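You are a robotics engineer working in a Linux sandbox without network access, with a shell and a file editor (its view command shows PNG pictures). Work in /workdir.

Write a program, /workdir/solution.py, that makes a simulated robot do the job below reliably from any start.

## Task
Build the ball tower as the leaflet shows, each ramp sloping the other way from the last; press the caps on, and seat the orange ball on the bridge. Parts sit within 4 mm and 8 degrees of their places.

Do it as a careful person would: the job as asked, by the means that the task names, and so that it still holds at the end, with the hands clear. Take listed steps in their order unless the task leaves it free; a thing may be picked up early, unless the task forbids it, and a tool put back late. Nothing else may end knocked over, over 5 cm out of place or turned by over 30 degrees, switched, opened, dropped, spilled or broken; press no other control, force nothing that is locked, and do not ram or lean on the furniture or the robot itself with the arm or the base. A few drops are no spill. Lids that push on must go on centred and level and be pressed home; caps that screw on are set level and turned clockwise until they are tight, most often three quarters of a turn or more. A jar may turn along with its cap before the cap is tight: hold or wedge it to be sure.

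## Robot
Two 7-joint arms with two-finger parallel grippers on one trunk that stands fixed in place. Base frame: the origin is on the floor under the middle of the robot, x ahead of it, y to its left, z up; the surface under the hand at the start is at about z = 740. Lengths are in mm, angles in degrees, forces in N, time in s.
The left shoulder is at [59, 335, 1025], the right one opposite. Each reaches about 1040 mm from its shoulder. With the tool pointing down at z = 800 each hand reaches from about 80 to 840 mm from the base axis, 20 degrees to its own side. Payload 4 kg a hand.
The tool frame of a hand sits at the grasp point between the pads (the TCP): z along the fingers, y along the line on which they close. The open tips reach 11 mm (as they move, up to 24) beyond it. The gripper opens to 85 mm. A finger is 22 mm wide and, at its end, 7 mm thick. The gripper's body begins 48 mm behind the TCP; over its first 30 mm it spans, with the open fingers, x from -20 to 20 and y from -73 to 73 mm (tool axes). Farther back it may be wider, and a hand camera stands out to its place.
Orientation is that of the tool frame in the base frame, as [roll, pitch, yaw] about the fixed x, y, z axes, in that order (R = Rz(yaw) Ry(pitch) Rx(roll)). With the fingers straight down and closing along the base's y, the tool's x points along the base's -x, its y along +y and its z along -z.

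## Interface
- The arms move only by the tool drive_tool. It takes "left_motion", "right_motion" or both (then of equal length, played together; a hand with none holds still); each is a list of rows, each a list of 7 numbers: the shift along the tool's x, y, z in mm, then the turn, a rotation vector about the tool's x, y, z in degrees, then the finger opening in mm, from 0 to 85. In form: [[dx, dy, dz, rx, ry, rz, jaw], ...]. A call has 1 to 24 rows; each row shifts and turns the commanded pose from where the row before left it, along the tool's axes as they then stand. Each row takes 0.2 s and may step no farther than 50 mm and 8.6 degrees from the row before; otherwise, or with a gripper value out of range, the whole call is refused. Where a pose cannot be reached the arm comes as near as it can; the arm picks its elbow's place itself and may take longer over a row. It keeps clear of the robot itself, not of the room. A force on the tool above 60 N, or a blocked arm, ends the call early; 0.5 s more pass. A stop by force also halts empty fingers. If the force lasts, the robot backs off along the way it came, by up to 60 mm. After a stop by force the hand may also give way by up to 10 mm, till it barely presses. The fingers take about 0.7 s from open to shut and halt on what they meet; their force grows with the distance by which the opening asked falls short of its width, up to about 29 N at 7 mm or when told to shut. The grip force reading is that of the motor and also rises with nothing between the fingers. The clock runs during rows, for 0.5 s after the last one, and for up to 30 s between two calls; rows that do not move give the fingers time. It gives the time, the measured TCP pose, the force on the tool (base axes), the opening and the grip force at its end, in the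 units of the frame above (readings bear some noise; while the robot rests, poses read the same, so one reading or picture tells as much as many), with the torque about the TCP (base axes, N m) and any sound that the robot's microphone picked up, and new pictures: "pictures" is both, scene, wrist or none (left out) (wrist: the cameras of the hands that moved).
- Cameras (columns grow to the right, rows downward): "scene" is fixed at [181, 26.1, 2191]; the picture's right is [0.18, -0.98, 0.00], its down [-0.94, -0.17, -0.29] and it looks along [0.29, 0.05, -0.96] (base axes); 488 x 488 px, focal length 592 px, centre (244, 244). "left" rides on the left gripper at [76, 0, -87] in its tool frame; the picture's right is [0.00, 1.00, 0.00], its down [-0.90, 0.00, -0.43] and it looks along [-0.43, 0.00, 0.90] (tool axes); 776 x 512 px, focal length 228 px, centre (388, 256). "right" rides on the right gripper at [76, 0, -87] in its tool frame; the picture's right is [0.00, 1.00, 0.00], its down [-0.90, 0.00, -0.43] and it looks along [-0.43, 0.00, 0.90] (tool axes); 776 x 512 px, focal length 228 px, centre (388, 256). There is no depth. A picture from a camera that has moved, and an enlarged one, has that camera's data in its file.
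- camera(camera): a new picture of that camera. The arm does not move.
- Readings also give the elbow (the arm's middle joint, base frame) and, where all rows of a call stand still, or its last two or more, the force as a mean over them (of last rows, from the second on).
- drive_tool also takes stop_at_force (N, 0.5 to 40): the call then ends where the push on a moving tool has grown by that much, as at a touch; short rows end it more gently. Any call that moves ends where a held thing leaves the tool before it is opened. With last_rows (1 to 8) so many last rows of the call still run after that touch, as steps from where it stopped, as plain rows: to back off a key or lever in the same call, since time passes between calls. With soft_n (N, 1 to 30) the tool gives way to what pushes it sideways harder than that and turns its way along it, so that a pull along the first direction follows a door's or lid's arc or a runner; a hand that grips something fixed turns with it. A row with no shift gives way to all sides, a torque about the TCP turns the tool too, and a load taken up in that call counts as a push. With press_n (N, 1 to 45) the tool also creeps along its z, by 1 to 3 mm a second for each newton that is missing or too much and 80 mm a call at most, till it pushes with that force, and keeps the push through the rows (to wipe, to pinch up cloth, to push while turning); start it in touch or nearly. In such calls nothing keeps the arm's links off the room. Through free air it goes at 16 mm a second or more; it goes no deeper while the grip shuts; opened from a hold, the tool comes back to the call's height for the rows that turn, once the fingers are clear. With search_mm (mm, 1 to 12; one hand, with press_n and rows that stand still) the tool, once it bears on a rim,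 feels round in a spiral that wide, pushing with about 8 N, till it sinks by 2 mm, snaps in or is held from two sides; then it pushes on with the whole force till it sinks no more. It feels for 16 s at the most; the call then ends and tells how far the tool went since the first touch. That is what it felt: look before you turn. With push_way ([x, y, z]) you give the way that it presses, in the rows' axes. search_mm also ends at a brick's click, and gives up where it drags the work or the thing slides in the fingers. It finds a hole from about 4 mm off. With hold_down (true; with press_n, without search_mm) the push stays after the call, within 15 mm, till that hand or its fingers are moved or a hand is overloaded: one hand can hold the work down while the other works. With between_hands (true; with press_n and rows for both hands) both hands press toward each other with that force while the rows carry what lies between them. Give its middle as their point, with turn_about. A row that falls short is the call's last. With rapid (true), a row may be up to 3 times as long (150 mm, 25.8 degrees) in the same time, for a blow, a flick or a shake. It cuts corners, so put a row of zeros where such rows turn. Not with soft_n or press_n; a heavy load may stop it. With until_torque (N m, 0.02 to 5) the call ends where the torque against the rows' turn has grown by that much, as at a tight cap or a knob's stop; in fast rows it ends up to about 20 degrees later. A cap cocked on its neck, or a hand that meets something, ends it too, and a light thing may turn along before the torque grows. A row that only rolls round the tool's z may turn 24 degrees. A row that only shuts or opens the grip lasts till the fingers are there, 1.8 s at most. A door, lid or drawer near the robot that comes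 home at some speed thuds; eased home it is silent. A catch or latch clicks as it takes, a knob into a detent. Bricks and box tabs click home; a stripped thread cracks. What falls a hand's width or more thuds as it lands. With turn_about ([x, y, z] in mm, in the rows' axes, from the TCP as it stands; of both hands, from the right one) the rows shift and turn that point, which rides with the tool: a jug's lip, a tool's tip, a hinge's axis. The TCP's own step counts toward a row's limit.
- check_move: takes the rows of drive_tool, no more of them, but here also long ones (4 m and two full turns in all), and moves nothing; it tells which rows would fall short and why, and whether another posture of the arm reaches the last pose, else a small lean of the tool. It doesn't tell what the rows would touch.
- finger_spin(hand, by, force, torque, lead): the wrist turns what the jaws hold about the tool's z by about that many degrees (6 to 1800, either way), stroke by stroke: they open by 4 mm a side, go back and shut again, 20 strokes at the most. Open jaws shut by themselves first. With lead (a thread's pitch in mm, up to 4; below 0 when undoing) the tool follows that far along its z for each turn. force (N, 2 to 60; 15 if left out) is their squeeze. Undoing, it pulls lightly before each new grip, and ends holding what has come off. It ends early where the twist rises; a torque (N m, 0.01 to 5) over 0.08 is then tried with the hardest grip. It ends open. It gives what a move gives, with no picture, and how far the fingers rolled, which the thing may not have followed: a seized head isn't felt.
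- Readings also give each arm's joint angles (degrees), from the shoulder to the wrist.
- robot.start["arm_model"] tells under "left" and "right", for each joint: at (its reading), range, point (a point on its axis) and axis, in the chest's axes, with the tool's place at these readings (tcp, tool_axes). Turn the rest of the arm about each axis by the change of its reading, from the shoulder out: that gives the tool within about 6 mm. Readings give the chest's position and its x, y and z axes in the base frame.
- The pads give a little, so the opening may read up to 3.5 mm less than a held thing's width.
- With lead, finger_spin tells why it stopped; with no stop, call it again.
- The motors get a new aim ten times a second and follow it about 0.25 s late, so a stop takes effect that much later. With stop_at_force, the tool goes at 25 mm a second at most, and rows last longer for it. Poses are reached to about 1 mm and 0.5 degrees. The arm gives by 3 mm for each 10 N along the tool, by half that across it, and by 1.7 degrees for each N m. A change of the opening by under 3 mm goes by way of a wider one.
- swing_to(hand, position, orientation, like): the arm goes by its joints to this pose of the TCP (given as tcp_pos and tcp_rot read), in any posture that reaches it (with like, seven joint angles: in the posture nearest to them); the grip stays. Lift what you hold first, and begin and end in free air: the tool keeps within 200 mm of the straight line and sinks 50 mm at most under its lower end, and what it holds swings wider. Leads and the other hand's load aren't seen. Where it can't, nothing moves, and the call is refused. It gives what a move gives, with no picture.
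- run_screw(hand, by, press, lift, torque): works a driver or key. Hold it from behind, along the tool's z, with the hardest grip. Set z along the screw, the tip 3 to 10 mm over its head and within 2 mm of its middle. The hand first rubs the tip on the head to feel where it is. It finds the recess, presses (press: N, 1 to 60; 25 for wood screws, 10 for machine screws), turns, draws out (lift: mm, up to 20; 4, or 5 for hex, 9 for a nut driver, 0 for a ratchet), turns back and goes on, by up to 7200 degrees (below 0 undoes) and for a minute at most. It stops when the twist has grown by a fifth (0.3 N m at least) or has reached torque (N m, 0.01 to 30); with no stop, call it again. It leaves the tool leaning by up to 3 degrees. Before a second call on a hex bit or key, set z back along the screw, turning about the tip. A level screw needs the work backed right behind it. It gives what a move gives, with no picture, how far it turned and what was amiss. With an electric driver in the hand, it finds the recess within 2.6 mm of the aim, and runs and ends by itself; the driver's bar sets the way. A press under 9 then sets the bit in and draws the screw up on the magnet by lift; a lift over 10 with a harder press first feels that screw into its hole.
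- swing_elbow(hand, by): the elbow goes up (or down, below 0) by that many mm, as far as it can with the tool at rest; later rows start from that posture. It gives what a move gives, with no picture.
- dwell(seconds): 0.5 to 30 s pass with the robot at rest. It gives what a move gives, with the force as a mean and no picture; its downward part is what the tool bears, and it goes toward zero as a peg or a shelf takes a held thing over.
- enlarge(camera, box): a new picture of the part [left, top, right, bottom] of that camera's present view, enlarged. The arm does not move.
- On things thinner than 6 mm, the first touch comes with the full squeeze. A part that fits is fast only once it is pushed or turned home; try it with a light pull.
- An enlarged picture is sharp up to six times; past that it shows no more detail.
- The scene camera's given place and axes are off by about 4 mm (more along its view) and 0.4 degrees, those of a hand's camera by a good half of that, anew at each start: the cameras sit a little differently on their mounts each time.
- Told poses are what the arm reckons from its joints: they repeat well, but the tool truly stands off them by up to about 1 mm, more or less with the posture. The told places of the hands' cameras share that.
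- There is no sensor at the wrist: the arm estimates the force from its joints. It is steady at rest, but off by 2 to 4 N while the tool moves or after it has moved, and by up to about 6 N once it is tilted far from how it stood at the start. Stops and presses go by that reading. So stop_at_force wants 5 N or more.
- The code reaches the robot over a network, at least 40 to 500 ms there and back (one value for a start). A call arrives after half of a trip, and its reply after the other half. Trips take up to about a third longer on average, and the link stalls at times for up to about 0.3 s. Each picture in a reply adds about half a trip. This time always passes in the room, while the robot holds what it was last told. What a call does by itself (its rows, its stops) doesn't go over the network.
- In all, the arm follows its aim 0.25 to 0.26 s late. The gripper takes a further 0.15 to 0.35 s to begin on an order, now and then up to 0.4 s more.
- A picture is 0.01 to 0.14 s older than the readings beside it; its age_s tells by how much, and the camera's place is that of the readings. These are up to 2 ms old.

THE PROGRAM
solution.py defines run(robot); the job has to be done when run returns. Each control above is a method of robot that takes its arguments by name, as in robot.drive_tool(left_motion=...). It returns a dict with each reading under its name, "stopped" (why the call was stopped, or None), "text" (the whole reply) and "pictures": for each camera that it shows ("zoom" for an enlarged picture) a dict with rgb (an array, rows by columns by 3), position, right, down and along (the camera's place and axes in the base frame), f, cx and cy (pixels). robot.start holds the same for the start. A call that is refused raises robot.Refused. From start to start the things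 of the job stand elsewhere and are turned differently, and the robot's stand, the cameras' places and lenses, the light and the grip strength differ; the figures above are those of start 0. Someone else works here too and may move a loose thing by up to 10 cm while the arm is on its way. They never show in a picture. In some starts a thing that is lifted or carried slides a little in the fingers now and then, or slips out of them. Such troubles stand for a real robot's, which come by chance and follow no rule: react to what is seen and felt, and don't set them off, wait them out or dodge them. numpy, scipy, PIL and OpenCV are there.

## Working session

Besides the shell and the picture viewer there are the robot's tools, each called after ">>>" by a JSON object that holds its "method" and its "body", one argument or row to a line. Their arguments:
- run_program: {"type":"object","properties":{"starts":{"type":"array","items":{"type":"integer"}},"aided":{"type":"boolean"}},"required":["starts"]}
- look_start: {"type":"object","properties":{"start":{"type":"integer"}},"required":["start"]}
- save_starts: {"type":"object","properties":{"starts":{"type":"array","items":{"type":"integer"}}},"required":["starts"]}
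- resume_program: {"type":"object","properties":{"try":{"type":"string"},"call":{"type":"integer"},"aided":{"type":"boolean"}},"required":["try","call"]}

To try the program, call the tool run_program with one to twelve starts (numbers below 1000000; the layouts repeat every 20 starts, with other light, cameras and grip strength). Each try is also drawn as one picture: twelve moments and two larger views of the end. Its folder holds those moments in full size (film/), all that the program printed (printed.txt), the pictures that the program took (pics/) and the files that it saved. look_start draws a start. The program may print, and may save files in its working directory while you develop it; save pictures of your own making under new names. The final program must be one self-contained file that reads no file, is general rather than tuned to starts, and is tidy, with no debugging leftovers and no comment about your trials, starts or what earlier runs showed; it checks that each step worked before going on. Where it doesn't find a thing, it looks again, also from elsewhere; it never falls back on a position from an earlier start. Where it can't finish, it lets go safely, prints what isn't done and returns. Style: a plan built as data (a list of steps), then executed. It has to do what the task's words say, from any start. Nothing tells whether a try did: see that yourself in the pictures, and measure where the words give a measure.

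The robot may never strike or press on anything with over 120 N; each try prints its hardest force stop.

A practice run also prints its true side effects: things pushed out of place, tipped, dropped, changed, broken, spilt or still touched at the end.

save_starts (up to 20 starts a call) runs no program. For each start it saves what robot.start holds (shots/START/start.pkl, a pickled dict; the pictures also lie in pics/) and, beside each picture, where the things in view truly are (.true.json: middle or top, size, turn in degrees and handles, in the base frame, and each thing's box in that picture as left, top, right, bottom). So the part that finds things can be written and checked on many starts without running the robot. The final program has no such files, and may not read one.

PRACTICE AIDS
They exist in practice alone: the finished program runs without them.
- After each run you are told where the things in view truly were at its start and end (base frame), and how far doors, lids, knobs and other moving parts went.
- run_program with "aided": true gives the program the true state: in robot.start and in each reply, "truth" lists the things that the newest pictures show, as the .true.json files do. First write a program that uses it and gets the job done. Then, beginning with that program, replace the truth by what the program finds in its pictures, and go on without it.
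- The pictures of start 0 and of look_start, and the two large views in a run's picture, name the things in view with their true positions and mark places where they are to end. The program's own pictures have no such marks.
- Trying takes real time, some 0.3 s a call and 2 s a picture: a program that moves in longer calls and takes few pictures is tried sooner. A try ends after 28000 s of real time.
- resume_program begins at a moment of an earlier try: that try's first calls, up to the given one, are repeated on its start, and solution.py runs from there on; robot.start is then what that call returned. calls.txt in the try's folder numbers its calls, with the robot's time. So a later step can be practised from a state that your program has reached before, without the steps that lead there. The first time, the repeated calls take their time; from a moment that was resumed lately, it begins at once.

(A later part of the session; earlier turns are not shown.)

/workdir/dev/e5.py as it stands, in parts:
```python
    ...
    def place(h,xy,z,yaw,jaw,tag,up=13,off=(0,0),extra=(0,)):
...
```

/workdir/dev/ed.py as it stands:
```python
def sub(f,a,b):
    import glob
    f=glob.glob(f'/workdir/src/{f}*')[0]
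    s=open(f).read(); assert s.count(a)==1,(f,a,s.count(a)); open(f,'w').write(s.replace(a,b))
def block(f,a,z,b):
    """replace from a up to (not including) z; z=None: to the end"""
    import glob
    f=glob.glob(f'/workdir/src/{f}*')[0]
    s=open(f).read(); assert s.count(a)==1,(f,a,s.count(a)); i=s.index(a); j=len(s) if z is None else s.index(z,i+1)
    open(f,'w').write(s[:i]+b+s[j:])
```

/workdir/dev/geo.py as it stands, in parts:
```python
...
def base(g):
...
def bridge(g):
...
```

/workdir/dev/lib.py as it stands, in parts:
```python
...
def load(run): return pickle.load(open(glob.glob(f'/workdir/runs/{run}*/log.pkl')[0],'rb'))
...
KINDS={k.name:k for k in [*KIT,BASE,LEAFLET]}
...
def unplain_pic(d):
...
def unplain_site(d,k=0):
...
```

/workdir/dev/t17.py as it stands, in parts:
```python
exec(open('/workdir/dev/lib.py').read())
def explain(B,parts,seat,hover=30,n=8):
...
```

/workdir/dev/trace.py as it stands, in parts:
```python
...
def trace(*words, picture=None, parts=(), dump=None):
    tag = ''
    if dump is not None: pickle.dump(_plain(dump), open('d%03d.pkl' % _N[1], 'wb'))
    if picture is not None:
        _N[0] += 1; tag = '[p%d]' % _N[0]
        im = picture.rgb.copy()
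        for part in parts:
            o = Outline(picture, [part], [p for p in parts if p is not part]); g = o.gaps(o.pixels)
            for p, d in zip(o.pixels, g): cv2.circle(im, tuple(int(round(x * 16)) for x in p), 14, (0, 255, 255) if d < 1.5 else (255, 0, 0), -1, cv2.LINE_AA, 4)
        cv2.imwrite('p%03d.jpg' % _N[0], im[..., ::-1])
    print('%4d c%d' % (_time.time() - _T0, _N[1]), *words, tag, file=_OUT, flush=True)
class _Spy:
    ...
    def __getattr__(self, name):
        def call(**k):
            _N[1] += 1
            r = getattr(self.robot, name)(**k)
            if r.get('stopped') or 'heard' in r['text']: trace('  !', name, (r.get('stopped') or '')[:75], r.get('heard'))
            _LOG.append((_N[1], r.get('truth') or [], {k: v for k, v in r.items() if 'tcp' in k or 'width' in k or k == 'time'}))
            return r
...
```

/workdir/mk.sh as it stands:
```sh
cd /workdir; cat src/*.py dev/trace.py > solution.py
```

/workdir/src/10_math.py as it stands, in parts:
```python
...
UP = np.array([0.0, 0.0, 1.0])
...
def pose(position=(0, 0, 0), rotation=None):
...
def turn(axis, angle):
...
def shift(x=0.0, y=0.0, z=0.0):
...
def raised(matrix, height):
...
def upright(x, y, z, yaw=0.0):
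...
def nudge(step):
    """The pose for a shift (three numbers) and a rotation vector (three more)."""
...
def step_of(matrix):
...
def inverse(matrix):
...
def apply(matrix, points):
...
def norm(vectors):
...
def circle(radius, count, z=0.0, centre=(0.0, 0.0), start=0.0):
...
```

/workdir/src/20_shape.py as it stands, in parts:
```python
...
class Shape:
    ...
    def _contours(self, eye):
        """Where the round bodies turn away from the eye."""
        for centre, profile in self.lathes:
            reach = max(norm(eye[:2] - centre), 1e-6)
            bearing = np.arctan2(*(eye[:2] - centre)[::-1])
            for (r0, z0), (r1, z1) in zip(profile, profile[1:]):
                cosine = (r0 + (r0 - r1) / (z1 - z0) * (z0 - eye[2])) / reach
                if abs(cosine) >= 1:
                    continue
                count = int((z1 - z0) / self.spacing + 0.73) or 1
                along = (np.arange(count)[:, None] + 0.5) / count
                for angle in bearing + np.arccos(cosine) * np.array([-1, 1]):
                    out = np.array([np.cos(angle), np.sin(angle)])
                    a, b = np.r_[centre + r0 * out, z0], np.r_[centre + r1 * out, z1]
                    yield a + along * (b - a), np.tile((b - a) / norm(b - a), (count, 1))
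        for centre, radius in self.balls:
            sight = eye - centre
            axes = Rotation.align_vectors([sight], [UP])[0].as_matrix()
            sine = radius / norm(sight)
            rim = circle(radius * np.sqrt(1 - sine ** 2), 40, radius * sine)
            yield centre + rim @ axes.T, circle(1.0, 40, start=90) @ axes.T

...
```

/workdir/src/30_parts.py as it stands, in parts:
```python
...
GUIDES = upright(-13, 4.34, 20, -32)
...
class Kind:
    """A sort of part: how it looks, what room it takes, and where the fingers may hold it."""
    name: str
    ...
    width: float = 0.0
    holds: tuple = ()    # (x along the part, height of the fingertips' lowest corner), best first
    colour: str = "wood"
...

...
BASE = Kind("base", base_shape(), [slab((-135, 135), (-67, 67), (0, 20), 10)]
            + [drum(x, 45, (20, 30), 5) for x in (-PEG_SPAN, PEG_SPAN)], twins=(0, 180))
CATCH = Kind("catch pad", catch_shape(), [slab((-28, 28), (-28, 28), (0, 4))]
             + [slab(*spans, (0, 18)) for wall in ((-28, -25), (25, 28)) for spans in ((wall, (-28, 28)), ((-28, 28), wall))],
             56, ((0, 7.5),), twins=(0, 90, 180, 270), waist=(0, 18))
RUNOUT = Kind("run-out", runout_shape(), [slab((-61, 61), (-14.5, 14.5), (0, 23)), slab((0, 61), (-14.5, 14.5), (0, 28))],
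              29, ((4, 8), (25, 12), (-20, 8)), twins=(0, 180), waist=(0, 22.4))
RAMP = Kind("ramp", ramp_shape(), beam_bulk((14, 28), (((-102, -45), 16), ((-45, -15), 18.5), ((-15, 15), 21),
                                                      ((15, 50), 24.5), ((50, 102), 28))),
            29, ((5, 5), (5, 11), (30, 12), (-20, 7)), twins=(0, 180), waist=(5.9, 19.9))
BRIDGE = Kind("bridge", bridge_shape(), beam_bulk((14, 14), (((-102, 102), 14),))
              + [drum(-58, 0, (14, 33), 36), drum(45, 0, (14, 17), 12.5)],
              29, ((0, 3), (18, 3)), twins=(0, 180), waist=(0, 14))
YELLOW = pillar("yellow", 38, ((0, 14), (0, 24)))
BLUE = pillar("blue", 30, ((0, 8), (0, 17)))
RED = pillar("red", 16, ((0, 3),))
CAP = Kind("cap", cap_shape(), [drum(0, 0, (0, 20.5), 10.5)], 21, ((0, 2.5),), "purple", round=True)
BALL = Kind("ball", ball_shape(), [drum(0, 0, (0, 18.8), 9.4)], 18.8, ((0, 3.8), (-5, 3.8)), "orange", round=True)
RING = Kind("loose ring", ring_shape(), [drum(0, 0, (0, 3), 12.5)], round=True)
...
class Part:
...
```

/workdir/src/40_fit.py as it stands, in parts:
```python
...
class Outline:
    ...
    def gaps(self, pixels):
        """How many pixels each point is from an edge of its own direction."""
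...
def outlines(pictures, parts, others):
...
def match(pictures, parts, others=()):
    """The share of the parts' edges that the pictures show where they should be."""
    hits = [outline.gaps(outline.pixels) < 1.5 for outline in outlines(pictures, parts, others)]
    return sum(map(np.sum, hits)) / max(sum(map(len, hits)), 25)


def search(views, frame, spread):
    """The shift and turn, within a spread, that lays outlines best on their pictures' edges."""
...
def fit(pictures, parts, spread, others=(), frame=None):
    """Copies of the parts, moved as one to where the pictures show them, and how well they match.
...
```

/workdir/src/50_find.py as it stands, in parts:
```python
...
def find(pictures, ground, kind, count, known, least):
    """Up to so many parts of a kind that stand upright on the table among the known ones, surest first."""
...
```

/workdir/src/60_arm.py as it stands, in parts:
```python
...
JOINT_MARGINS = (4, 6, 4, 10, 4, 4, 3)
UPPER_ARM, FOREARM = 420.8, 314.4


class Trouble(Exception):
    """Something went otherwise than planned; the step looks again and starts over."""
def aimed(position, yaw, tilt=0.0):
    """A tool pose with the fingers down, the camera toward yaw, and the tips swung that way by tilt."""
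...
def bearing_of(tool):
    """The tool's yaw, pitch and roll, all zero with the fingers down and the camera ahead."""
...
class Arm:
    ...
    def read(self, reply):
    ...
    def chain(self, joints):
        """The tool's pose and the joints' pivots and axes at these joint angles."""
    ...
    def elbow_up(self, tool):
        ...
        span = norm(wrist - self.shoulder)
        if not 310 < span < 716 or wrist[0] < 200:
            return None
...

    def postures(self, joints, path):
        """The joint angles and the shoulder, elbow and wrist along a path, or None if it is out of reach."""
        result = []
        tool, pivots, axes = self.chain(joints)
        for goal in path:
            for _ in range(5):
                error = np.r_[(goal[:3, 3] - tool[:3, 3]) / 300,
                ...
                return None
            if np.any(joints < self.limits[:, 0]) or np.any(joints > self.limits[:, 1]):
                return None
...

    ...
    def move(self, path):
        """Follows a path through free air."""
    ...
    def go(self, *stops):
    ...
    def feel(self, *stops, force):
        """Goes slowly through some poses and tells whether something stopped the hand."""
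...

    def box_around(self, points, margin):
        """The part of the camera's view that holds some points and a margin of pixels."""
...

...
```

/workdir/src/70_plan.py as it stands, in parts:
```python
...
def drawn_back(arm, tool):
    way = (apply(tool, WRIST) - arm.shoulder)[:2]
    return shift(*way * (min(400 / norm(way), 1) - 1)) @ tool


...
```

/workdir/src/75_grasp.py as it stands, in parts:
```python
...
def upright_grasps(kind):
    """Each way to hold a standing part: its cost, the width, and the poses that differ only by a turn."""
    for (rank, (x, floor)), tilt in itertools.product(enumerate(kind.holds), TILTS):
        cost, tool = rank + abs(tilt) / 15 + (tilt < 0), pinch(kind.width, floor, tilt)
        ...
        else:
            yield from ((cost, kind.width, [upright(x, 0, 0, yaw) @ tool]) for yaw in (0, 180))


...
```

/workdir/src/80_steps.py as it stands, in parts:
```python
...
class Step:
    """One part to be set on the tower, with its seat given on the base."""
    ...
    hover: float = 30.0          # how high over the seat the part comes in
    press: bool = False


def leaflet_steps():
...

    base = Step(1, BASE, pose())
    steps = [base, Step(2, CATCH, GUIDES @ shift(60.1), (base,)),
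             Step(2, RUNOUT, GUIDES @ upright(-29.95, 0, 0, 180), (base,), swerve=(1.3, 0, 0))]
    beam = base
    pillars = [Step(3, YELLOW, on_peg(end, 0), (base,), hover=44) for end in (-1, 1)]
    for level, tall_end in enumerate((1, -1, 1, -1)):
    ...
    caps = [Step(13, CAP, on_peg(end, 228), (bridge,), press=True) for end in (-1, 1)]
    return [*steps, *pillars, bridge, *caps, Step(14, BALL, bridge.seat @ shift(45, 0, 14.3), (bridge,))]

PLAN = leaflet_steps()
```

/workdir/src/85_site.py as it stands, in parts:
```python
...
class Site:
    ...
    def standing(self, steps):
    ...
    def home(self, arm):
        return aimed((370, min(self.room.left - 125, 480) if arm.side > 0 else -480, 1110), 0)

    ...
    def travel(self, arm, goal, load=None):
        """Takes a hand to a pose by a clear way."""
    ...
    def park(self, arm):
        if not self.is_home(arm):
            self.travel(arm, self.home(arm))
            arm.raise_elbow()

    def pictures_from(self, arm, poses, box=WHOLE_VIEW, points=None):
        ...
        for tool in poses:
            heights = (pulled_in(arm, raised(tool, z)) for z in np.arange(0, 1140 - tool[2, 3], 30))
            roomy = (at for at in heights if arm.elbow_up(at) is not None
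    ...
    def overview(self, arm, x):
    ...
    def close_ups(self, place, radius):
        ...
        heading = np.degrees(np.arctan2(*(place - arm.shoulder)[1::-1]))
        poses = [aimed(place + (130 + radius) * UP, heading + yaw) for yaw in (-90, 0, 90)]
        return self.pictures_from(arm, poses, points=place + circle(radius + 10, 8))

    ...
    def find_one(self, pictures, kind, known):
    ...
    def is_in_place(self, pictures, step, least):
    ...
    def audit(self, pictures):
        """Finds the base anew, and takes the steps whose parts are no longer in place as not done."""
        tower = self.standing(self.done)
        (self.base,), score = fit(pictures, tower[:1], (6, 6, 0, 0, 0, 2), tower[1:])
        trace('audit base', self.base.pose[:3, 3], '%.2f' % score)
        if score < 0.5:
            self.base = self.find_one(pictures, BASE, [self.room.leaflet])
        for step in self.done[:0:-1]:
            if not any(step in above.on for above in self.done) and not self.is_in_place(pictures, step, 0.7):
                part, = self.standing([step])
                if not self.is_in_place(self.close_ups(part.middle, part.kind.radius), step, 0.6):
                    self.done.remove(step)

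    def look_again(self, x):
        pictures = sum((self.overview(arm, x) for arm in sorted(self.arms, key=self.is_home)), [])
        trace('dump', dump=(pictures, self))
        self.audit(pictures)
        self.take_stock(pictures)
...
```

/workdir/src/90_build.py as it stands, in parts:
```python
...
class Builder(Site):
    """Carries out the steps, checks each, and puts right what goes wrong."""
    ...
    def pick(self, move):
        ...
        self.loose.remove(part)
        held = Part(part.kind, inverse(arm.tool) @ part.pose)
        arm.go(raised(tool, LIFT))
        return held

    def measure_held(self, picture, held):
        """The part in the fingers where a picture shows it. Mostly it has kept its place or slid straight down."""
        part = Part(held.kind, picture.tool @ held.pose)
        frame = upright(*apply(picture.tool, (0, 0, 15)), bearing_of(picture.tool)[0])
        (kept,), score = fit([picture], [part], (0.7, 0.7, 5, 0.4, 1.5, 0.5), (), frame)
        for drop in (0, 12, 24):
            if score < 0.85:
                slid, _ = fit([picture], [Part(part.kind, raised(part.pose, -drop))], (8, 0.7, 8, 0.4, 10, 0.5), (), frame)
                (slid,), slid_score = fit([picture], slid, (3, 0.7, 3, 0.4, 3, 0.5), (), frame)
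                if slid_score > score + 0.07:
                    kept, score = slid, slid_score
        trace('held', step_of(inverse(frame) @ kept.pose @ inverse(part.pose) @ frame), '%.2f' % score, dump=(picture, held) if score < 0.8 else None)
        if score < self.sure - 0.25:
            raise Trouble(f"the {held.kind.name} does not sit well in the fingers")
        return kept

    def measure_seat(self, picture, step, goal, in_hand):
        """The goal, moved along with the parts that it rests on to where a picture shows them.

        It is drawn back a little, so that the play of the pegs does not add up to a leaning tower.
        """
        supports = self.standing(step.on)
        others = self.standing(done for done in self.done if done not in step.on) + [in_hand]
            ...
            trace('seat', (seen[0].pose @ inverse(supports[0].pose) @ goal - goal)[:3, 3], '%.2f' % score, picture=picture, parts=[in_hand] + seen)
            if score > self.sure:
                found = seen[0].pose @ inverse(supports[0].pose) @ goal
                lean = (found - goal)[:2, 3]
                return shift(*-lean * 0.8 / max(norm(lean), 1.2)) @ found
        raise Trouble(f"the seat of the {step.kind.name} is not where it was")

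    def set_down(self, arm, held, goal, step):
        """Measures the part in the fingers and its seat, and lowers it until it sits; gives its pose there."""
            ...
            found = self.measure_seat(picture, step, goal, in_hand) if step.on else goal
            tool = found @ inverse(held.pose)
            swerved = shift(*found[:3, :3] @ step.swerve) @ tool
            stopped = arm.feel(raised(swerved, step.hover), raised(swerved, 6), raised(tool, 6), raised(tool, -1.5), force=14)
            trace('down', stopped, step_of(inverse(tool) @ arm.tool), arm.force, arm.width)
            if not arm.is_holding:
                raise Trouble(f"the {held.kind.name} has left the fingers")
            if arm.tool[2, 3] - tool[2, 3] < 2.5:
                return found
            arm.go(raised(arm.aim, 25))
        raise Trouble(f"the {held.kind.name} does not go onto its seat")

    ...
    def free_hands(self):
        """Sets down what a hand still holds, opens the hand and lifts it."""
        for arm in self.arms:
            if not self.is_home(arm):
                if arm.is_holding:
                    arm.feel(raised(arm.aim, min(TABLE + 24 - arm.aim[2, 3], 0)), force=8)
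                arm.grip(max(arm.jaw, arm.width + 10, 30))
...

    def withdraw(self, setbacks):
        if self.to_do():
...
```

```bash
cd /workdir && python3 - <<'E'
import sys; sys.path.insert(0,'/workdir/dev')
from ed import *
# holds
sub('30',"holds: tuple = ()    # (x along the part, height of the fingertips' lowest corner), best first","holds: tuple = ()    # (turn, shift that way, height of the fingertips' lowest corner), best first")
sub('30','56, ((0, 7.5),),','56, ((0, 0, 7.5), (90, 19, 7.5), (90, -19, 7.5)),')
sub('30','29, ((4, 8), (25, 12), (-20, 8)),','29, ((0, 4, 8), (0, 25, 12), (0, -20, 8), (0, 45, 14), (0, -45, 7)),')
sub('30','29, ((5, 5), (5, 11), (30, 12), (-20, 7)),','29, ((0, 5, 5), (0, 5, 11), (0, 30, 12), (0, -20, 7), (0, 65, 15), (0, -55, 5)),')
sub('30','29, ((0, 3), (18, 3)),','29, ((0, 0, 3), (0, 18, 3), (0, 45, 3)),')
sub('30','((0, 14), (0, 24)))','((0, 0, 14), (0, 0, 24)))')
sub('30','((0, 8), (0, 17)))','((0, 0, 8), (0, 0, 17)))')
sub('30','16, ((0, 3),))','16, ((0, 0, 3),))')
sub('30','21, ((0, 2.5),),','21, ((0, 0, 2.5),),')
sub('30','18.8, ((0, 3.8), (-5, 3.8)),','18.8, ((0, 0, 3.8), (0, -5, 3.8)),')
sub('75','for (rank, (x, floor)), tilt in','for (rank, (way, x, floor)), tilt in')
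sub('75','[upright(x, 0, 0, yaw) @ tool]','[turn("z", way) @ upright(x, 0, 0, yaw) @ tool]')
sub('20','rim = circle(radius * np.sqrt(1 - sine ** 2), 40, radius * sine)','rim = circle(radius * np.sqrt(1 - sine ** 2), 56, radius * sine)')
sub('20','circle(1.0, 40, start=90)','circle(1.0, 56, start=90)')
sub('40','hits = [outline.gaps(outline.pixels) < 1.5 for outline in outlines(pictures, parts, others)]','hits = [view.gaps(view.pixels) < (0.4 * view.scale).clip(1.5) for view in outlines(pictures, parts, others)]')
# arms
sub('60','if not 310 < span < 716','if not 310 < span < 725')
sub('60','UPPER_ARM, FOREARM = 420.8, 314.4\n','UPPER_ARM, FOREARM = 420.8, 314.4\nEASY_POSTURE = np.array([-35.0, 18, 0, 75, 0, 85, 0])\n')
sub('60','''        result = []
        tool, pivots, axes = self.chain(joints)
''','''        result = []
        lowest, highest = np.minimum(self.limits[:, 0], joints - 0.5), np.maximum(self.limits[:, 1], joints + 0.5)
        tool, pivots, axes = self.chain(joints)
''')
sub('60','if np.any(joints < self.limits[:, 0]) or np.any(joints > self.limits[:, 1]):','if np.any(joints < lowest) or np.any(joints > highest):')
sub('60','''    def box_around(''','''    def unwind(self):
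        """Brings joints that have wound far round back to the middle of their range, with the tool at rest."""
        if np.abs(self.joints - EASY_POSTURE).max() > 75:
            trace('unwind', self.hand, self.joints)
            angles = Rotation.from_matrix(self.aim[:3, :3]).as_euler("xyz", degrees=True)
            self.read(self.robot.swing_to(hand=self.hand, position=self.aim[:3, 3].tolist(), orientation=angles.tolist(),
                                          like=EASY_POSTURE.tolist()))
            self.aim = self.tool.copy()
            trace('unwound', self.hand, self.joints)

    def box_around(''')
sub('70','min(400 / norm(way), 1)','min(410 / norm(way), 1)')
sub('85','aimed((370, min(self.room.left - 125, 480) if arm.side > 0 else -480, 1110), 0)','aimed((465, min(self.room.left - 125, 510) if arm.side > 0 else -510, 1110), 0)')
sub('85','''            self.travel(arm, self.home(arm))
''','''            self.travel(arm, self.home(arm))
            arm.unwind()
''')
sub('85','''        pictures = sum((self.overview(arm, x) for arm in sorted(self.arms, key=self.is_home)), [])
''','''        for arm in self.arms:
            self.park(arm)
        pictures = sum((self.overview(arm, x) for arm in self.arms), [])
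''')
sub('85','''        poses = [aimed(place + (130 + radius) * UP, heading + yaw) for yaw in (-90, 0, 90)]
''','''        above = np.r_[place[:2], min(place[2] + 130 + radius, 1120)]
        poses = [aimed(above, heading + yaw) for yaw in (-90, 0, 90)]
''')
sub('85','np.arange(0, 1140 - tool[2, 3], 30)','np.arange(0, 1160 - tool[2, 3], 30)')
block('85','        tower = self.standing(self.done)\n','    def look_again','''        tower = self.standing(self.done)
        (seen,), score = fit(pictures, tower[:1], (6, 6, 0, 0, 0, 2), tower[1:])
        trace('audit base', seen.pose[:3, 3] - self.base.pose[:3, 3], '%.2f' % score)
        if score < 0.5:
            self.base = self.find_one(pictures, BASE, [self.room.leaflet])
        elif norm(seen.skin - self.base.skin).max() > 2:
            self.base = seen
        for step in self.done[:0:-1]:
            if not any(step in above.on for above in self.done) and not self.is_in_place(pictures, step, 0.7):
                part, = self.standing([step])
                close_ups = self.close_ups(part.middle, part.kind.radius)
                if close_ups and not self.is_in_place(close_ups, step, 0.6):
                    self.done.remove(step)

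''')
# steps
sub('80','''    press: bool = False
''','''    plumb: float = 1.5           # how far the part is drawn toward the plumb line once it is on its peg
    press: bool = False
''')
sub('80','Step(2, CATCH, GUIDES @ shift(60.1), (base,)),','Step(2, CATCH, GUIDES @ shift(60.1), (base,), plumb=0),')
sub('80','swerve=(1.3, 0, 0))]','swerve=(1.3, 0, 0), plumb=0)]')
sub('80','(base,), hover=44) for','(base,), hover=44, plumb=0) for')
sub('80','''    return [*steps, *pillars, bridge, *caps, Step(14, BALL, bridge.seat @ shift(45, 0, 14.3), (bridge,))]''','''    ball = Step(14, BALL, bridge.seat @ shift(45, 0, 14.3), (bridge,), plumb=0)
    return [*steps, *pillars, bridge, *caps, ball]''')
# builder
sub('90','''        held = Part(part.kind, inverse(arm.tool) @ part.pose)
''','''        lag = step_of(inverse(arm.tool) @ tool) * (1, 0, 1, 0, 1, 0)  # the jaws centre the part in the other ways
        held = Part(part.kind, nudge(lag) @ inverse(move.grasp))
''')
block('90','    def measure_held','    def measure_seat','''    def measure_held(self, picture, held):
        """The part in the fingers where a picture shows it: as it was taken, or slid down and tipped."""
        part = Part(held.kind, picture.tool @ held.pose)
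        frame = upright(*apply(picture.tool, (0, 0, 15)), bearing_of(picture.tool)[0])
        tip = 4.0 * (held.kind is not BALL)
        (kept,), score = fit([picture], [part], (0.5, 1.2, 2.5, 0.4, tip / 4, 0.5), (), frame)
        for drop in np.arange(6, held.kind.height - 8, 9):
            if score < 0.9:
                slid = [Part(part.kind, raised(part.pose, -drop))]
                slid, _ = fit([picture], slid, (1, 1.2, 6, 0.4, 4 * tip, 0.5), (), frame)
                (slid,), slid_score = fit([picture], slid, (0.4, 0.7, 2, 0.4, tip / 2, 0.5), (), frame)
                if slid_score > max(score + 0.08, self.sure):
                    kept, score = slid, slid_score
        trace('held', step_of(inverse(frame) @ kept.pose @ inverse(part.pose) @ frame), '%.2f' % score, dump=(picture, held))
        if score < self.sure - 0.25:
            raise Trouble(f"the {held.kind.name} does not sit well in the fingers")
        return kept

''')
sub('90','''        """The goal, moved along with the parts that it rests on to where a picture shows them.

        It is drawn back a little, so that the play of the pegs does not add up to a leaning tower.
        """
''','''        """The goal, moved along with the parts that it rests on to where a picture shows them."""
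''')
sub('90','''            if score > self.sure:
                found = seen[0].pose @ inverse(supports[0].pose) @ goal
                lean = (found - goal)[:2, 3]
                return shift(*-lean * 0.8 / max(norm(lean), 1.2)) @ found
''','''            if score > self.sure - 0.1:
                return seen[0].pose @ inverse(supports[0].pose) @ goal
''')
sub('90','''            tool = found @ inverse(held.pose)
            swerved = shift(*found[:3, :3] @ step.swerve) @ tool
            stopped = arm.feel(raised(swerved, step.hover), raised(swerved, 6), raised(tool, 6), raised(tool, -1.5), force=14)
''','''            lean = (found - goal)[:2, 3]
            entry = shift(*found[:3, :3] @ step.swerve) @ found @ inverse(held.pose)
            tool = shift(*-lean * step.plumb / max(norm(lean), 1.5)) @ found @ inverse(held.pose)
            stopped = arm.feel(raised(entry, step.hover), raised(entry, 6), raised(tool, 5), raised(tool, -1.5), force=14)
''')
sub('90',"if arm.tool[2, 3] - tool[2, 3] < 2.5:","if arm.tool[2, 3] - tool[2, 3] < 3 + step.press:")
sub('90',"            arm.go(raised(arm.aim, 25))\n","            arm.go(raised(entry, arm.aim[2, 3] - entry[2, 3] + 25))\n")
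sub('dev/../dev/trace' if 0 else '90','def withdraw','def withdraw')
s=open('/workdir/dev/trace.py').read()
s=s.replace("""if r.get('stopped') or 'heard' in r['text']: trace('  !', name, (r.get('stopped') or '')[:75], r.get('heard'))""","""if r.get('stopped') or 'heard' in r['text'] or 'out of reach' in r['text']: trace('  !', name, (r.get('stopped') or '')[:75], r.get('heard'), r['text'][r['text'].find('out of reach'):][:200].replace('\\n', ' '))""")
s=s.replace("'width' in k or k == 'time'","'width' in k or 'joint' in k or k == 'time'").replace("g = o.gaps(o.pixels)","g = o.gaps(o.pixels) * 1.5 / (0.4 * o.scale).clip(1.5)")
open('/workdir/dev/trace.py','w').write(s)
E
cat > dev/t20.py <<'E'
exec(open('/workdir/dev/lib.py').read())
DEBUG=1
class B: sure=0.75
for d in sorted(glob.glob(f'/workdir/runs/{sys.argv[1]}*')):
    for l in open(d+'/trace.txt'):
        m=re.search(r' c(\d+) held (.*\]) (\S+)',l)
        if m and float(m[3])<0.8:
            p,(k,h)=pickle.load(open(f'{d}/d{int(m[1]):03d}.pkl','rb')); p=unplain_pic(p); h[1,3]=0
            print(d[-3:],k,m[2],m[3],end=' -> ')
            try: Builder.measure_held(B,p,Part(KINDS[k],h))
            except Trouble as t: print(t)
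E
python3 dev/t20.py '01[56]'
cat > dev/t18.py <<'E'
__name__='x'
exec(open('/workdir/dev/t17.py').read())
for k in (155,144,145):
    P,S=pickle.load(open(sorted(glob.glob(f'/workdir/runs/016_start{k}/d*.pkl'))[-1],'rb')); B=unplain_site(S,k)
    explain(B,[p for p in B.loose if p.kind is CATCH],B.base.pose@PLAN[1].seat,n=2)
E
python3 dev/t18.py | cut -c1-170
```

```text
142 blue pillar [ 0.1 -1.3 -0.3  0.1  0.3 -0. ] 0.78 -> held [ 0.05  0.17 -0.46 -0.04  0.11  0.  ] 0.93
148 blue pillar [-0.  -0.8 -0.4  0.1 -0.2 -0. ] 0.67 -> held [ 0.01 -0.34 -0.21  0.04  0.01 -0.  ] 0.83
148 cap [ 0.1  0.3  0.1  0.   0.  -0. ] 0.76 -> held [ 0.06  0.08  0.11  0.    0.01 -0.  ] 0.95
150 red pillar [-0.  -0.7 -0.4  0.  -0.4 -0. ] 0.78 -> held [ 0.01 -0.09 -0.34 -0.01 -0.14  0.  ] 0.80
153 blue pillar [-0.3  0.2  0.2 -0.   0.2 -0. ] 0.79 -> held [-0.14  0.09  0.26  0.01 -0.14 -0.  ] 0.85
152 cap [ 0.  -0.1 -1.4 -0.   0.9 -0. ] 0.42 -> held [-0.14  0.05 -0.53 -0.01  0.28  0.  ] 0.93
154 cap [ 0.1  0.   0.6 -0.  -0.3 -0. ] 0.73 -> held [ 0.05 -0.    0.49 -0.01 -0.18 -0.  ] 0.89
156 ball [ 0.   0.  -1.6 -0.  -0.  -0. ] 0.30 -> held [ 0.08  0.04 -0.77  0.   -0.   -0.  ] 1.00
156 cap [ 0.2 -0.1  1.8  0.   0.4  0. ] 0.67 -> held [ 0.27  0.04  1.58 -0.    0.27  0.  ] 0.70
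157 red pillar [-0.1  0.1 -0.7 -0.  -0.3 -0. ] 0.75 -> held [-0.04 -0.05 -0.56 -0.01 -0.16 -0.  ] 0.83
157 cap [-0.   0.  -1.4  0.  -0.5  0. ] 0.76 -> held [ 0.04  0.01 -1.32 -0.   -0.25  0.  ] 0.94
159 ball [-10.3   0.7 -18.    0.1   6.1  -0. ] 0.68 -> held [-0.02 -0.   -0.14 -0.    0.    0.  ] 1.00
5 options
right 4.4 [ 863.6  -323.64  770.58] [ 30.59 -30.     0.  ] [505.73 -37.87 790.89] [-35.53 -30.     0.  ] True True True True [ -3.  60.  12.  58. -42.  45.  64.]
right 5.2 [ 830.88 -342.97  770.58] [ 30.59 -30.     0.  ] [474.8  -15.79 790.89] [-35.53 -30.     0.  ] True True True True [ -5.  56.  11.  67. -45.  42.  70.]
1 options
right 10.9 [ 803.07 -157.91  769.23] [ -4.81 -45.    -0.  ] [506.38  91.54 789.88] [-31.95 -45.     0.  ] True True True True [ 31.  51.  14.  93. -73. -10.  46.]
3 options
right 4.0 [ 881.8  -320.49  770.6 ] [  4.31 -30.     0.  ] [541.01 -30.84 790.51] [-31.92 -30.    -0.  ] True True True True [  4.  58.  10.  62. -20.  31.  18.]
right 5.6 [ 843.91 -323.34  770.6 ] [  4.31 -30.     0.  ] [508.75 -10.75 790.51] [-31.92 -30.    -0.  ] True True True True [  3.  53.   8.  73. -20.  25.  21.]
```

```bash
cd /workdir && sh mk.sh && python3 -c "import ast;ast.parse(open('solution.py').read())"
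```

```text
(no output)
```

>>> {"method": "run_program", "body": {
  "starts": [155,144,145,159,156,160,161,167],
  "aided": true
}}

```text
start 155: the program ran to its end; ended at 735 s after 357 calls; force stops 0; side effects: none; picture: runs/018_start155/film.png
truly, at the start (base frame, mm): tower base middle [524.0, 6.0, 755.0], turned -93.0 degrees; run-out middle [695.0, 52.0, 754.0], turned -165.0 degrees; catch pad middle [852.0, -334.0, 749.0], turned -59.0 degrees; yellow pillar middle [384.0, -300.0, 764.0], turned -33.0 degrees; yellow pillar middle [712.0, -299.0, 764.0], turned -104.0 degrees; tower ramp middle [433.0, 336.0, 759.0], turned 52.0 degrees; blue pillar middle [454.0, -301.0, 760.0], turned 83.0 degrees; red pillar middle [672.0, -32.0, 753.0], turned 128.0 degrees; tower ramp middle [513.0, -296.0, 759.0], turned -93.0 degrees; blue pillar middle [795.0, -476.0, 760.0], turned 99.0 degrees; red pillar middle [716.0, -90.0, 753.0], turned -155.0 degrees; tower ramp middle [581.0, 340.0, 759.0], turned -90.0 degrees; blue pillar middle [761.0, -397.0, 760.0], turned 17.0 degrees; red pillar middle [657.0, -231.0, 753.0], turned -111.0 degrees; tower ramp middle [604.0, -312.0, 759.0], turned 92.0 degrees; blue pillar middle [659.0, -297.0, 760.0], turned 141.0 degrees
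truly, at the end (base frame, mm): tower base middle [524.0, 6.0, 755.0], turned -93.0 degrees; run-out middle [547.0, 43.0, 774.0], turned 55.0 degrees; catch pad middle [494.0, -31.0, 769.0], turned -126.0 degrees; yellow pillar middle [562.0, -111.0, 784.0], turned -36.0 degrees; yellow pillar middle [576.0, 118.0, 784.0], turned -77.0 degrees; tower ramp middle [569.0, 4.0, 948.0], turned 87.0 degrees; blue pillar middle [576.0, 119.0, 919.0], turned 97.0 degrees; red pillar middle [576.0, 119.0, 882.0], turned 143.0 degrees; tower ramp middle [569.0, 3.0, 817.0], turned -93.0 degrees; blue pillar middle [562.0, -112.0, 963.0], turned 111.0 degrees; red pillar middle [562.0, -111.0, 926.0], turned -158.0 degrees; tower ramp middle [569.0, 4.0, 904.0], turned -93.0 degrees; blue pillar middle [576.0, 118.0, 832.0], turned 29.0 degrees; red pillar middle [562.0, -111.0, 839.0], turned -113.0 degrees; tower ramp middle [569.0, 4.0, 861.0], turned 87.0 degrees; blue pillar middle [562.0, -111.0, 875.0], turned 137.0 degrees
Setback: the right arm stopped: stopped in row 4 (right hand): the held thing left the tool; the commanded pose is now the measured one.
The tower stands, with its caps on and the ball on the bridge.

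start 144: the program ran to its end; ended at 192 s after 82 calls; force stops 0; side effects: none; picture: runs/018_start144/film.png
truly, at the start (base frame, mm): tower base middle [557.0, 115.0, 755.0], turned -90.0 degrees; run-out middle [416.0, 112.0, 754.0], turned -112.0 degrees; catch pad middle [829.0, -162.0, 749.0], turned -95.0 degrees; yellow pillar middle [468.0, -85.0, 764.0], turned 60.0 degrees; yellow pillar middle [805.0, -240.0, 764.0], turned 101.0 degrees; tower ramp middle [492.0, 465.0, 759.0], turned 84.0 degrees; blue pillar middle [534.0, -164.0, 760.0], turned 133.0 degrees; red pillar middle [565.0, -359.0, 753.0], turned -63.0 degrees; tower ramp middle [371.0, -305.0, 759.0], turned -25.0 degrees; blue pillar middle [418.0, -157.0, 760.0], turned -159.0 degrees; red pillar middle [720.0, -227.0, 753.0], turned -123.0 degrees; tower ramp middle [574.0, 456.0, 759.0], turned -91.0 degrees; blue pillar middle [721.0, 143.0, 760.0], turned -178.0 degrees; red pillar middle [701.0, 81.0, 753.0], turned 137.0 degrees; tower ramp middle [613.0, -182.0, 759.0], turned 103.0 degrees; blue pillar middle [480.0, -160.0, 760.0], turned -49.0 degrees
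truly, at the end (base frame, mm): tower base middle [557.0, 115.0, 755.0], turned -90.0 degrees; run-out middle [416.0, 112.0, 754.0], turned -112.0 degrees; catch pad middle [529.0, 77.0, 769.0], turned -122.0 degrees; yellow pillar middle [468.0, -85.0, 764.0], turned 60.0 degrees; yellow pillar middle [805.0, -240.0, 764.0], turned 101.0 degrees; tower ramp middle [492.0, 465.0, 759.0], turned 84.0 degrees; blue pillar middle [534.0, -164.0, 760.0], turned 133.0 degrees; red pillar middle [565.0, -359.0, 753.0], turned -63.0 degrees; tower ramp middle [371.0, -305.0, 759.0], turned -25.0 degrees; blue pillar middle [418.0, -157.0, 760.0], turned -159.0 degrees; red pillar middle [720.0, -227.0, 753.0], turned -123.0 degrees; tower ramp middle [574.0, 456.0, 759.0], turned -91.0 degrees; blue pillar middle [721.0, 143.0, 760.0], turned -178.0 degrees; red pillar middle [701.0, 81.0, 753.0], turned 137.0 degrees; tower ramp middle [613.0, -182.0, 759.0], turned 103.0 degrees; blue pillar middle [480.0, -160.0, 760.0], turned -49.0 degrees
Setback: the right arm finds no clear way.
Setback: the right arm finds no clear way.
Setback: the right arm finds no clear way.
Setback: the right arm finds no clear way.
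Setback: the right arm finds no clear way.
Setback: the right arm finds no clear way.
Not done: run-out (step 2), yellow pillar (step 3), yellow pillar (step 3), ramp (step 4), blue pillar (step 5), red pillar (step 5), ramp (step 6), blue pillar (step 7), red pillar (step 7), ramp (step 8), blue pillar (step 9), red pillar (step 9), ramp (step 10), blue pillar (step 11), red pillar (step 11), bridge (step 12), cap (step 13), cap (step 13), ball (step 14).

start 145: the program ran to its end; ended at 643 s after 333 calls; force stops 0; side effects: none; picture: runs/018_start145/film.png
truly, at the start (base frame, mm): tower base middle [557.0, 15.0, 755.0], turned -90.0 degrees; run-out middle [686.0, -23.0, 754.0], turned 89.0 degrees; catch pad middle [869.0, -323.0, 749.0], turned -86.0 degrees; yellow pillar middle [436.0, 71.0, 764.0], turned -125.0 degrees; yellow pillar middle [730.0, -319.0, 764.0], turned 64.0 degrees; tower ramp middle [515.0, 359.0, 759.0], turned -91.0 degrees; blue pillar middle [357.0, -223.0, 760.0], turned -87.0 degrees; red pillar middle [458.0, -485.0, 753.0], turned 170.0 degrees; tower ramp middle [482.0, -307.0, 759.0], turned -93.0 degrees; blue pillar middle [722.0, -157.0, 760.0], turned 141.0 degrees; red pillar middle [596.0, -515.0, 753.0], turned 52.0 degrees; tower ramp middle [581.0, 318.0, 759.0], turned -88.0 degrees; blue pillar middle [747.0, -243.0, 760.0], turned 50.0 degrees; red pillar middle [790.0, -328.0, 753.0], turned -22.0 degrees; tower ramp middle [619.0, -309.0, 759.0], turned 120.0 degrees; blue pillar middle [647.0, -505.0, 760.0], turned 163.0 degrees
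truly, at the end (base frame, mm): tower base middle [557.0, 15.0, 755.0], turned -90.0 degrees; run-out middle [577.0, 54.0, 774.0], turned 58.0 degrees; catch pad middle [529.0, -22.0, 769.0], turned -122.0 degrees; yellow pillar middle [602.0, 130.0, 784.0], turned -140.0 degrees; yellow pillar middle [602.0, -100.0, 784.0], turned 64.0 degrees; tower ramp middle [602.0, 15.0, 861.0], turned 90.0 degrees; blue pillar middle [601.0, 130.0, 832.0], turned -86.0 degrees; red pillar middle [602.0, -100.0, 926.0], turned -174.0 degrees; tower ramp middle [602.0, 15.0, 904.0], turned -90.0 degrees; blue pillar middle [601.0, 130.0, 919.0], turned 141.0 degrees; red pillar middle [602.0, -100.0, 839.0], turned 51.0 degrees; tower ramp middle [602.0, 15.0, 817.0], turned -90.0 degrees; blue pillar middle [602.0, -100.0, 963.0], turned 51.0 degrees; red pillar middle [602.0, 130.0, 882.0], turned -7.0 degrees; tower ramp middle [602.0, 15.0, 948.0], turned 90.0 degrees; blue pillar middle [602.0, -100.0, 875.0], turned 164.0 degrees
The tower stands, with its caps on and the ball on the bridge.

start 159: the program ran to its end; ended at 772 s after 376 calls; force stops 0; side effects: none; picture: runs/018_start159/film.png
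truly, at the start (base frame, mm): tower base middle [396.0, 217.0, 755.0], turned -30.0 degrees; run-out middle [685.0, 259.0, 754.0], turned 54.0 degrees; catch pad middle [691.0, 44.0, 749.0], turned 75.0 degrees; yellow pillar middle [628.0, -162.0, 764.0], turned -1.0 degrees; yellow pillar middle [321.0, -188.0, 764.0], turned -11.0 degrees; tower ramp middle [518.0, 572.0, 759.0], turned -91.0 degrees; blue pillar middle [403.0, -152.0, 760.0], turned -112.0 degrees; red pillar middle [653.0, 117.0, 753.0], turned -100.0 degrees; tower ramp middle [520.0, -125.0, 759.0], turned -93.0 degrees; blue pillar middle [686.0, -42.0, 760.0], turned 33.0 degrees; red pillar middle [573.0, -265.0, 753.0], turned -158.0 degrees; tower ramp middle [640.0, 518.0, 759.0], turned -66.0 degrees; blue pillar middle [604.0, 104.0, 760.0], turned 102.0 degrees; red pillar middle [696.0, -191.0, 753.0], turned -148.0 degrees; tower ramp middle [572.0, -100.0, 759.0], turned 90.0 degrees; blue pillar middle [765.0, -126.0, 760.0], turned -110.0 degrees
truly, at the end (base frame, mm): tower base middle [396.0, 217.0, 755.0], turned -30.0 degrees; run-out middle [373.0, 253.0, 774.0], turned 118.0 degrees; catch pad middle [415.0, 174.0, 769.0], turned -62.0 degrees; yellow pillar middle [319.0, 313.0, 784.0], turned 59.0 degrees; yellow pillar middle [519.0, 199.0, 784.0], turned -11.0 degrees; tower ramp middle [419.0, 256.0, 861.0], turned 150.0 degrees; blue pillar middle [519.0, 199.0, 875.0], turned -111.0 degrees; red pillar middle [519.0, 199.0, 839.0], turned -100.0 degrees; tower ramp middle [419.0, 256.0, 904.0], turned -30.0 degrees; blue pillar middle [320.0, 314.0, 919.0], turned 48.0 degrees; red pillar middle [320.0, 314.0, 970.0], turned -152.0 degrees; tower ramp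 middle [419.0, 256.0, 817.0], turned -30.0 degrees; blue pillar middle [319.0, 313.0, 832.0], turned 102.0 degrees; red pillar middle [319.0, 314.0, 882.0], turned -131.0 degrees; tower ramp middle [420.0, 256.0, 948.0], turned 150.0 degrees; blue pillar middle [519.0, 199.0, 963.0], turned -96.0 degrees
Setback: the right arm stopped: stopped in row 15 (right hand): the held thing left the tool; the commanded pose is now the measured one.
The tower stands, with its caps on and the ball on the bridge.

start 156: the program ran to its end; ended at 663 s after 328 calls; force stops 0; side effects: none; picture: runs/018_start156/film.png
truly, at the start (base frame, mm): tower base middle [435.0, 67.0, 755.0], turned 162.0 degrees; run-out middle [679.0, 163.0, 754.0], turned -58.0 degrees; catch pad middle [708.0, 50.0, 749.0], turned -81.0 degrees; yellow pillar middle [361.0, -229.0, 764.0], turned 78.0 degrees; yellow pillar middle [641.0, 39.0, 764.0], turned 121.0 degrees; tower ramp middle [394.0, 351.0, 759.0], turned 34.0 degrees; blue pillar middle [685.0, -129.0, 760.0], turned 61.0 degrees; red pillar middle [729.0, -24.0, 753.0], turned -167.0 degrees; tower ramp middle [512.0, -224.0, 759.0], turned -94.0 degrees; blue pillar middle [701.0, -330.0, 760.0], turned 0.0 degrees; red pillar middle [457.0, -103.0, 753.0], turned -66.0 degrees; tower ramp middle [550.0, 405.0, 759.0], turned -87.0 degrees; blue pillar middle [717.0, -372.0, 760.0], turned -80.0 degrees; red pillar middle [744.0, -222.0, 753.0], turned 26.0 degrees; tower ramp middle [605.0, -199.0, 759.0], turned 86.0 degrees; blue pillar middle [671.0, -245.0, 760.0], turned 32.0 degrees
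truly, at the end (base frame, mm): tower base middle [435.0, 67.0, 755.0], turned 162.0 degrees; run-out middle [465.0, 36.0, 774.0], turned -50.0 degrees; catch pad middle [407.0, 105.0, 769.0], turned 130.0 degrees; yellow pillar middle [531.0, -11.0, 784.0], turned 75.0 degrees; yellow pillar middle [312.0, 60.0, 784.0], turned 118.0 degrees; tower ramp middle [421.0, 25.0, 948.0], turned -18.0 degrees; blue pillar middle [312.0, 59.0, 875.0], turned 74.0 degrees; red pillar middle [531.0, -11.0, 970.0], turned 174.0 degrees; tower ramp middle [422.0, 24.0, 904.0], turned 162.0 degrees; blue pillar middle [531.0, -10.0, 919.0], turned 43.0 degrees; red pillar middle [312.0, 59.0, 839.0], turned -53.0 degrees; tower ramp middle [421.0, 24.0, 817.0], turned 162.0 degrees; blue pillar middle [312.0, 60.0, 963.0], turned -53.0 degrees; red pillar middle [531.0, -11.0, 882.0], turned 24.0 degrees; tower ramp middle [421.0, 24.0, 861.0], turned -18.0 degrees; blue pillar middle [531.0, -11.0, 832.0], turned 30.0 degrees
The tower stands, with its caps on and the ball on the bridge.

start 160: the program ran to its end; ended at 702 s after 332 calls; force stops 0; side effects: none; picture: runs/018_start160/film.png
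truly, at the start (base frame, mm): tower base middle [557.0, 115.0, 755.0], turned -90.0 degrees; run-out middle [684.0, 91.0, 754.0], turned -98.0 degrees; catch pad middle [418.0, 192.0, 749.0], turned -82.0 degrees; yellow pillar middle [435.0, -31.0, 764.0], turned -87.0 degrees; yellow pillar middle [730.0, -214.0, 764.0], turned 157.0 degrees; tower ramp middle [418.0, 427.0, 759.0], turned 56.0 degrees; blue pillar middle [713.0, -360.0, 760.0], turned 102.0 degrees; red pillar middle [376.0, 11.0, 753.0], turned 123.0 degrees; tower ramp middle [507.0, -184.0, 759.0], turned -88.0 degrees; blue pillar middle [664.0, -141.0, 760.0], turned 32.0 degrees; red pillar middle [825.0, -244.0, 753.0], turned -25.0 degrees; tower ramp middle [550.0, 455.0, 759.0], turned -89.0 degrees; blue pillar middle [755.0, -130.0, 760.0], turned 99.0 degrees; red pillar middle [399.0, -156.0, 753.0], turned 159.0 degrees; tower ramp middle [588.0, -215.0, 759.0], turned -86.0 degrees; blue pillar middle [681.0, -217.0, 760.0], turned -69.0 degrees
truly, at the end (base frame, mm): tower base middle [557.0, 115.0, 755.0], turned -90.0 degrees; run-out middle [577.0, 153.0, 774.0], turned 58.0 degrees; catch pad middle [530.0, 77.0, 769.0], turned -122.0 degrees; yellow pillar middle [602.0, 230.0, 784.0], turned -102.0 degrees; yellow pillar middle [602.0, 0.0, 784.0], turned 157.0 degrees; tower ramp middle [602.0, 115.0, 861.0], turned 90.0 degrees; blue pillar middle [602.0, 0.0, 963.0], turned 102.0 degrees; red pillar middle [602.0, 0.0, 839.0], turned 123.0 degrees; tower ramp middle [602.0, 115.0, 904.0], turned -90.0 degrees; blue pillar middle [602.0, 230.0, 832.0], turned 30.0 degrees; red pillar middle [602.0, 230.0, 970.0], turned -25.0 degrees; tower ramp middle [602.0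, 115.0, 817.0], turned -90.0 degrees; blue pillar middle [602.0, 230.0, 919.0], turned 83.0 degrees; red pillar middle [601.0, 230.0, 882.0], turned 160.0 degrees; tower ramp middle [602.0, 116.0, 948.0], turned 90.0 degrees; blue pillar middle [602.0, 0.0, 875.0], turned -69.0 degrees
The tower stands, with its caps on and the ball on the bridge.

start 161: the program ran to its end; ended at 658 s after 336 calls; force stops 0; side effects: none; picture: runs/018_start161/film.png
truly, at the start (base frame, mm): tower base middle [557.0, 115.0, 755.0], turned -90.0 degrees; run-out middle [707.0, 141.0, 754.0], turned -33.0 degrees; catch pad middle [733.0, 2.0, 749.0], turned -170.0 degrees; yellow pillar middle [683.0, -403.0, 764.0], turned -64.0 degrees; yellow pillar middle [737.0, -277.0, 764.0], turned 102.0 degrees; tower ramp middle [464.0, 457.0, 759.0], turned -91.0 degrees; blue pillar middle [480.0, -203.0, 760.0], turned 66.0 degrees; red pillar middle [689.0, -142.0, 753.0], turned -117.0 degrees; tower ramp middle [527.0, -239.0, 759.0], turned -91.0 degrees; blue pillar middle [384.0, -162.0, 760.0], turned -144.0 degrees; red pillar middle [637.0, -344.0, 753.0], turned -36.0 degrees; tower ramp middle [562.0, 471.0, 759.0], turned -84.0 degrees; blue pillar middle [850.0, -241.0, 760.0], turned -136.0 degrees; red pillar middle [626.0, -194.0, 753.0], turned 31.0 degrees; tower ramp middle [572.0, -200.0, 759.0], turned 90.0 degrees; blue pillar middle [738.0, -89.0, 760.0], turned 57.0 degrees
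truly, at the end (base frame, mm): tower base middle [557.0, 115.0, 755.0], turned -90.0 degrees; run-out middle [576.0, 153.0, 774.0], turned 58.0 degrees; catch pad middle [529.0, 77.0, 769.0], turned -122.0 degrees; yellow pillar middle [602.0, 0.0, 784.0], turned -64.0 degrees; yellow pillar middle [602.0, 230.0, 784.0], turned 132.0 degrees; tower ramp middle [602.0, 115.0, 861.0], turned 90.0 degrees; blue pillar middle [602.0, 0.0, 875.0], turned 66.0 degrees; red pillar middle [603.0, 230.0, 882.0], turned -118.0 degrees; tower ramp middle [602.0, 115.0, 904.0], turned -90.0 degrees; blue pillar middle [603.0, 230.0, 832.0], turned -144.0 degrees; red pillar middle [602.0, 230.0, 970.0], turned 22.0 degrees; tower ramp middle [602.0, 115.0, 817.0], turned -90.0 degrees; blue pillar middle [602.0, 230.0, 919.0], turned -122.0 degrees; red pillar middle [602.0, 0.0, 839.0], turned 30.0 degrees; tower ramp middle [602.0, 115.0, 948.0], turned 90.0 degrees; blue pillar middle [601.0, 0.0, 963.0], turned 57.0 degrees
The tower stands, with its caps on and the ball on the bridge.

start 167: the program ran to its end; ended at 815 s after 384 calls; force stops 0; side effects: none; picture: runs/018_start167/film.png
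truly, at the start (base frame, mm): tower base middle [481.0, 9.0, 755.0], turned -43.0 degrees; run-out middle [737.0, 41.0, 754.0], turned 86.0 degrees; catch pad middle [625.0, -316.0, 749.0], turned 50.0 degrees; yellow pillar middle [652.0, -390.0, 764.0], turned -8.0 degrees; yellow pillar middle [762.0, -456.0, 764.0], turned -82.0 degrees; tower ramp middle [396.0, 342.0, 759.0], turned 109.0 degrees; blue pillar middle [819.0, -268.0, 760.0], turned 51.0 degrees; red pillar middle [683.0, -89.0, 753.0], turned 29.0 degrees; tower ramp middle [391.0, -365.0, 759.0], turned 53.0 degrees; blue pillar middle [624.0, -217.0, 760.0], turned 90.0 degrees; red pillar middle [468.0, -180.0, 753.0], turned -119.0 degrees; tower ramp middle [536.0, 348.0, 759.0], turned -98.0 degrees; blue pillar middle [678.0, -37.0, 760.0], turned 74.0 degrees; red pillar middle [765.0, -351.0, 753.0], turned -134.0 degrees; tower ramp middle [522.0, -292.0, 759.0], turned 91.0 degrees; blue pillar middle [607.0, -437.0, 760.0], turned -149.0 degrees
truly, at the end (base frame, mm): tower base middle [481.0, 9.0, 755.0], turned -43.0 degrees; run-out middle [468.0, 50.0, 774.0], turned 105.0 degrees; catch pad middle [489.0, -36.0, 769.0], turned -75.0 degrees; yellow pillar middle [429.0, 121.0, 784.0], turned -21.0 degrees; yellow pillar middle [596.0, -37.0, 784.0], turned -79.0 degrees; tower ramp middle [513.0, 42.0, 948.0], turned 137.0 degrees; blue pillar middle [429.0, 121.0, 919.0], turned 58.0 degrees; red pillar middle [429.0, 121.0, 882.0], turned 33.0 degrees; tower ramp middle [512.0, 42.0, 904.0], turned -43.0 degrees; blue pillar middle [429.0, 121.0, 832.0], turned 91.0 degrees; red pillar middle [596.0, -37.0, 839.0], turned -121.0 degrees; tower ramp middle [513.0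, 42.0, 817.0], turned -43.0 degrees; blue pillar middle [596.0, -37.0, 963.0], turned 121.0 degrees; red pillar middle [596.0, -37.0, 926.0], turned -146.0 degrees; tower ramp middle [513.0, 41.0, 861.0], turned 137.0 degrees; blue pillar middle [596.0, -37.0, 875.0], turned -148.0 degrees
Setback: the right arm stopped: stopped in row 22 (right hand): the held thing left the tool; the commanded pose is now the measured one.
The tower stands, with its caps on and the ball on the bridge.
```

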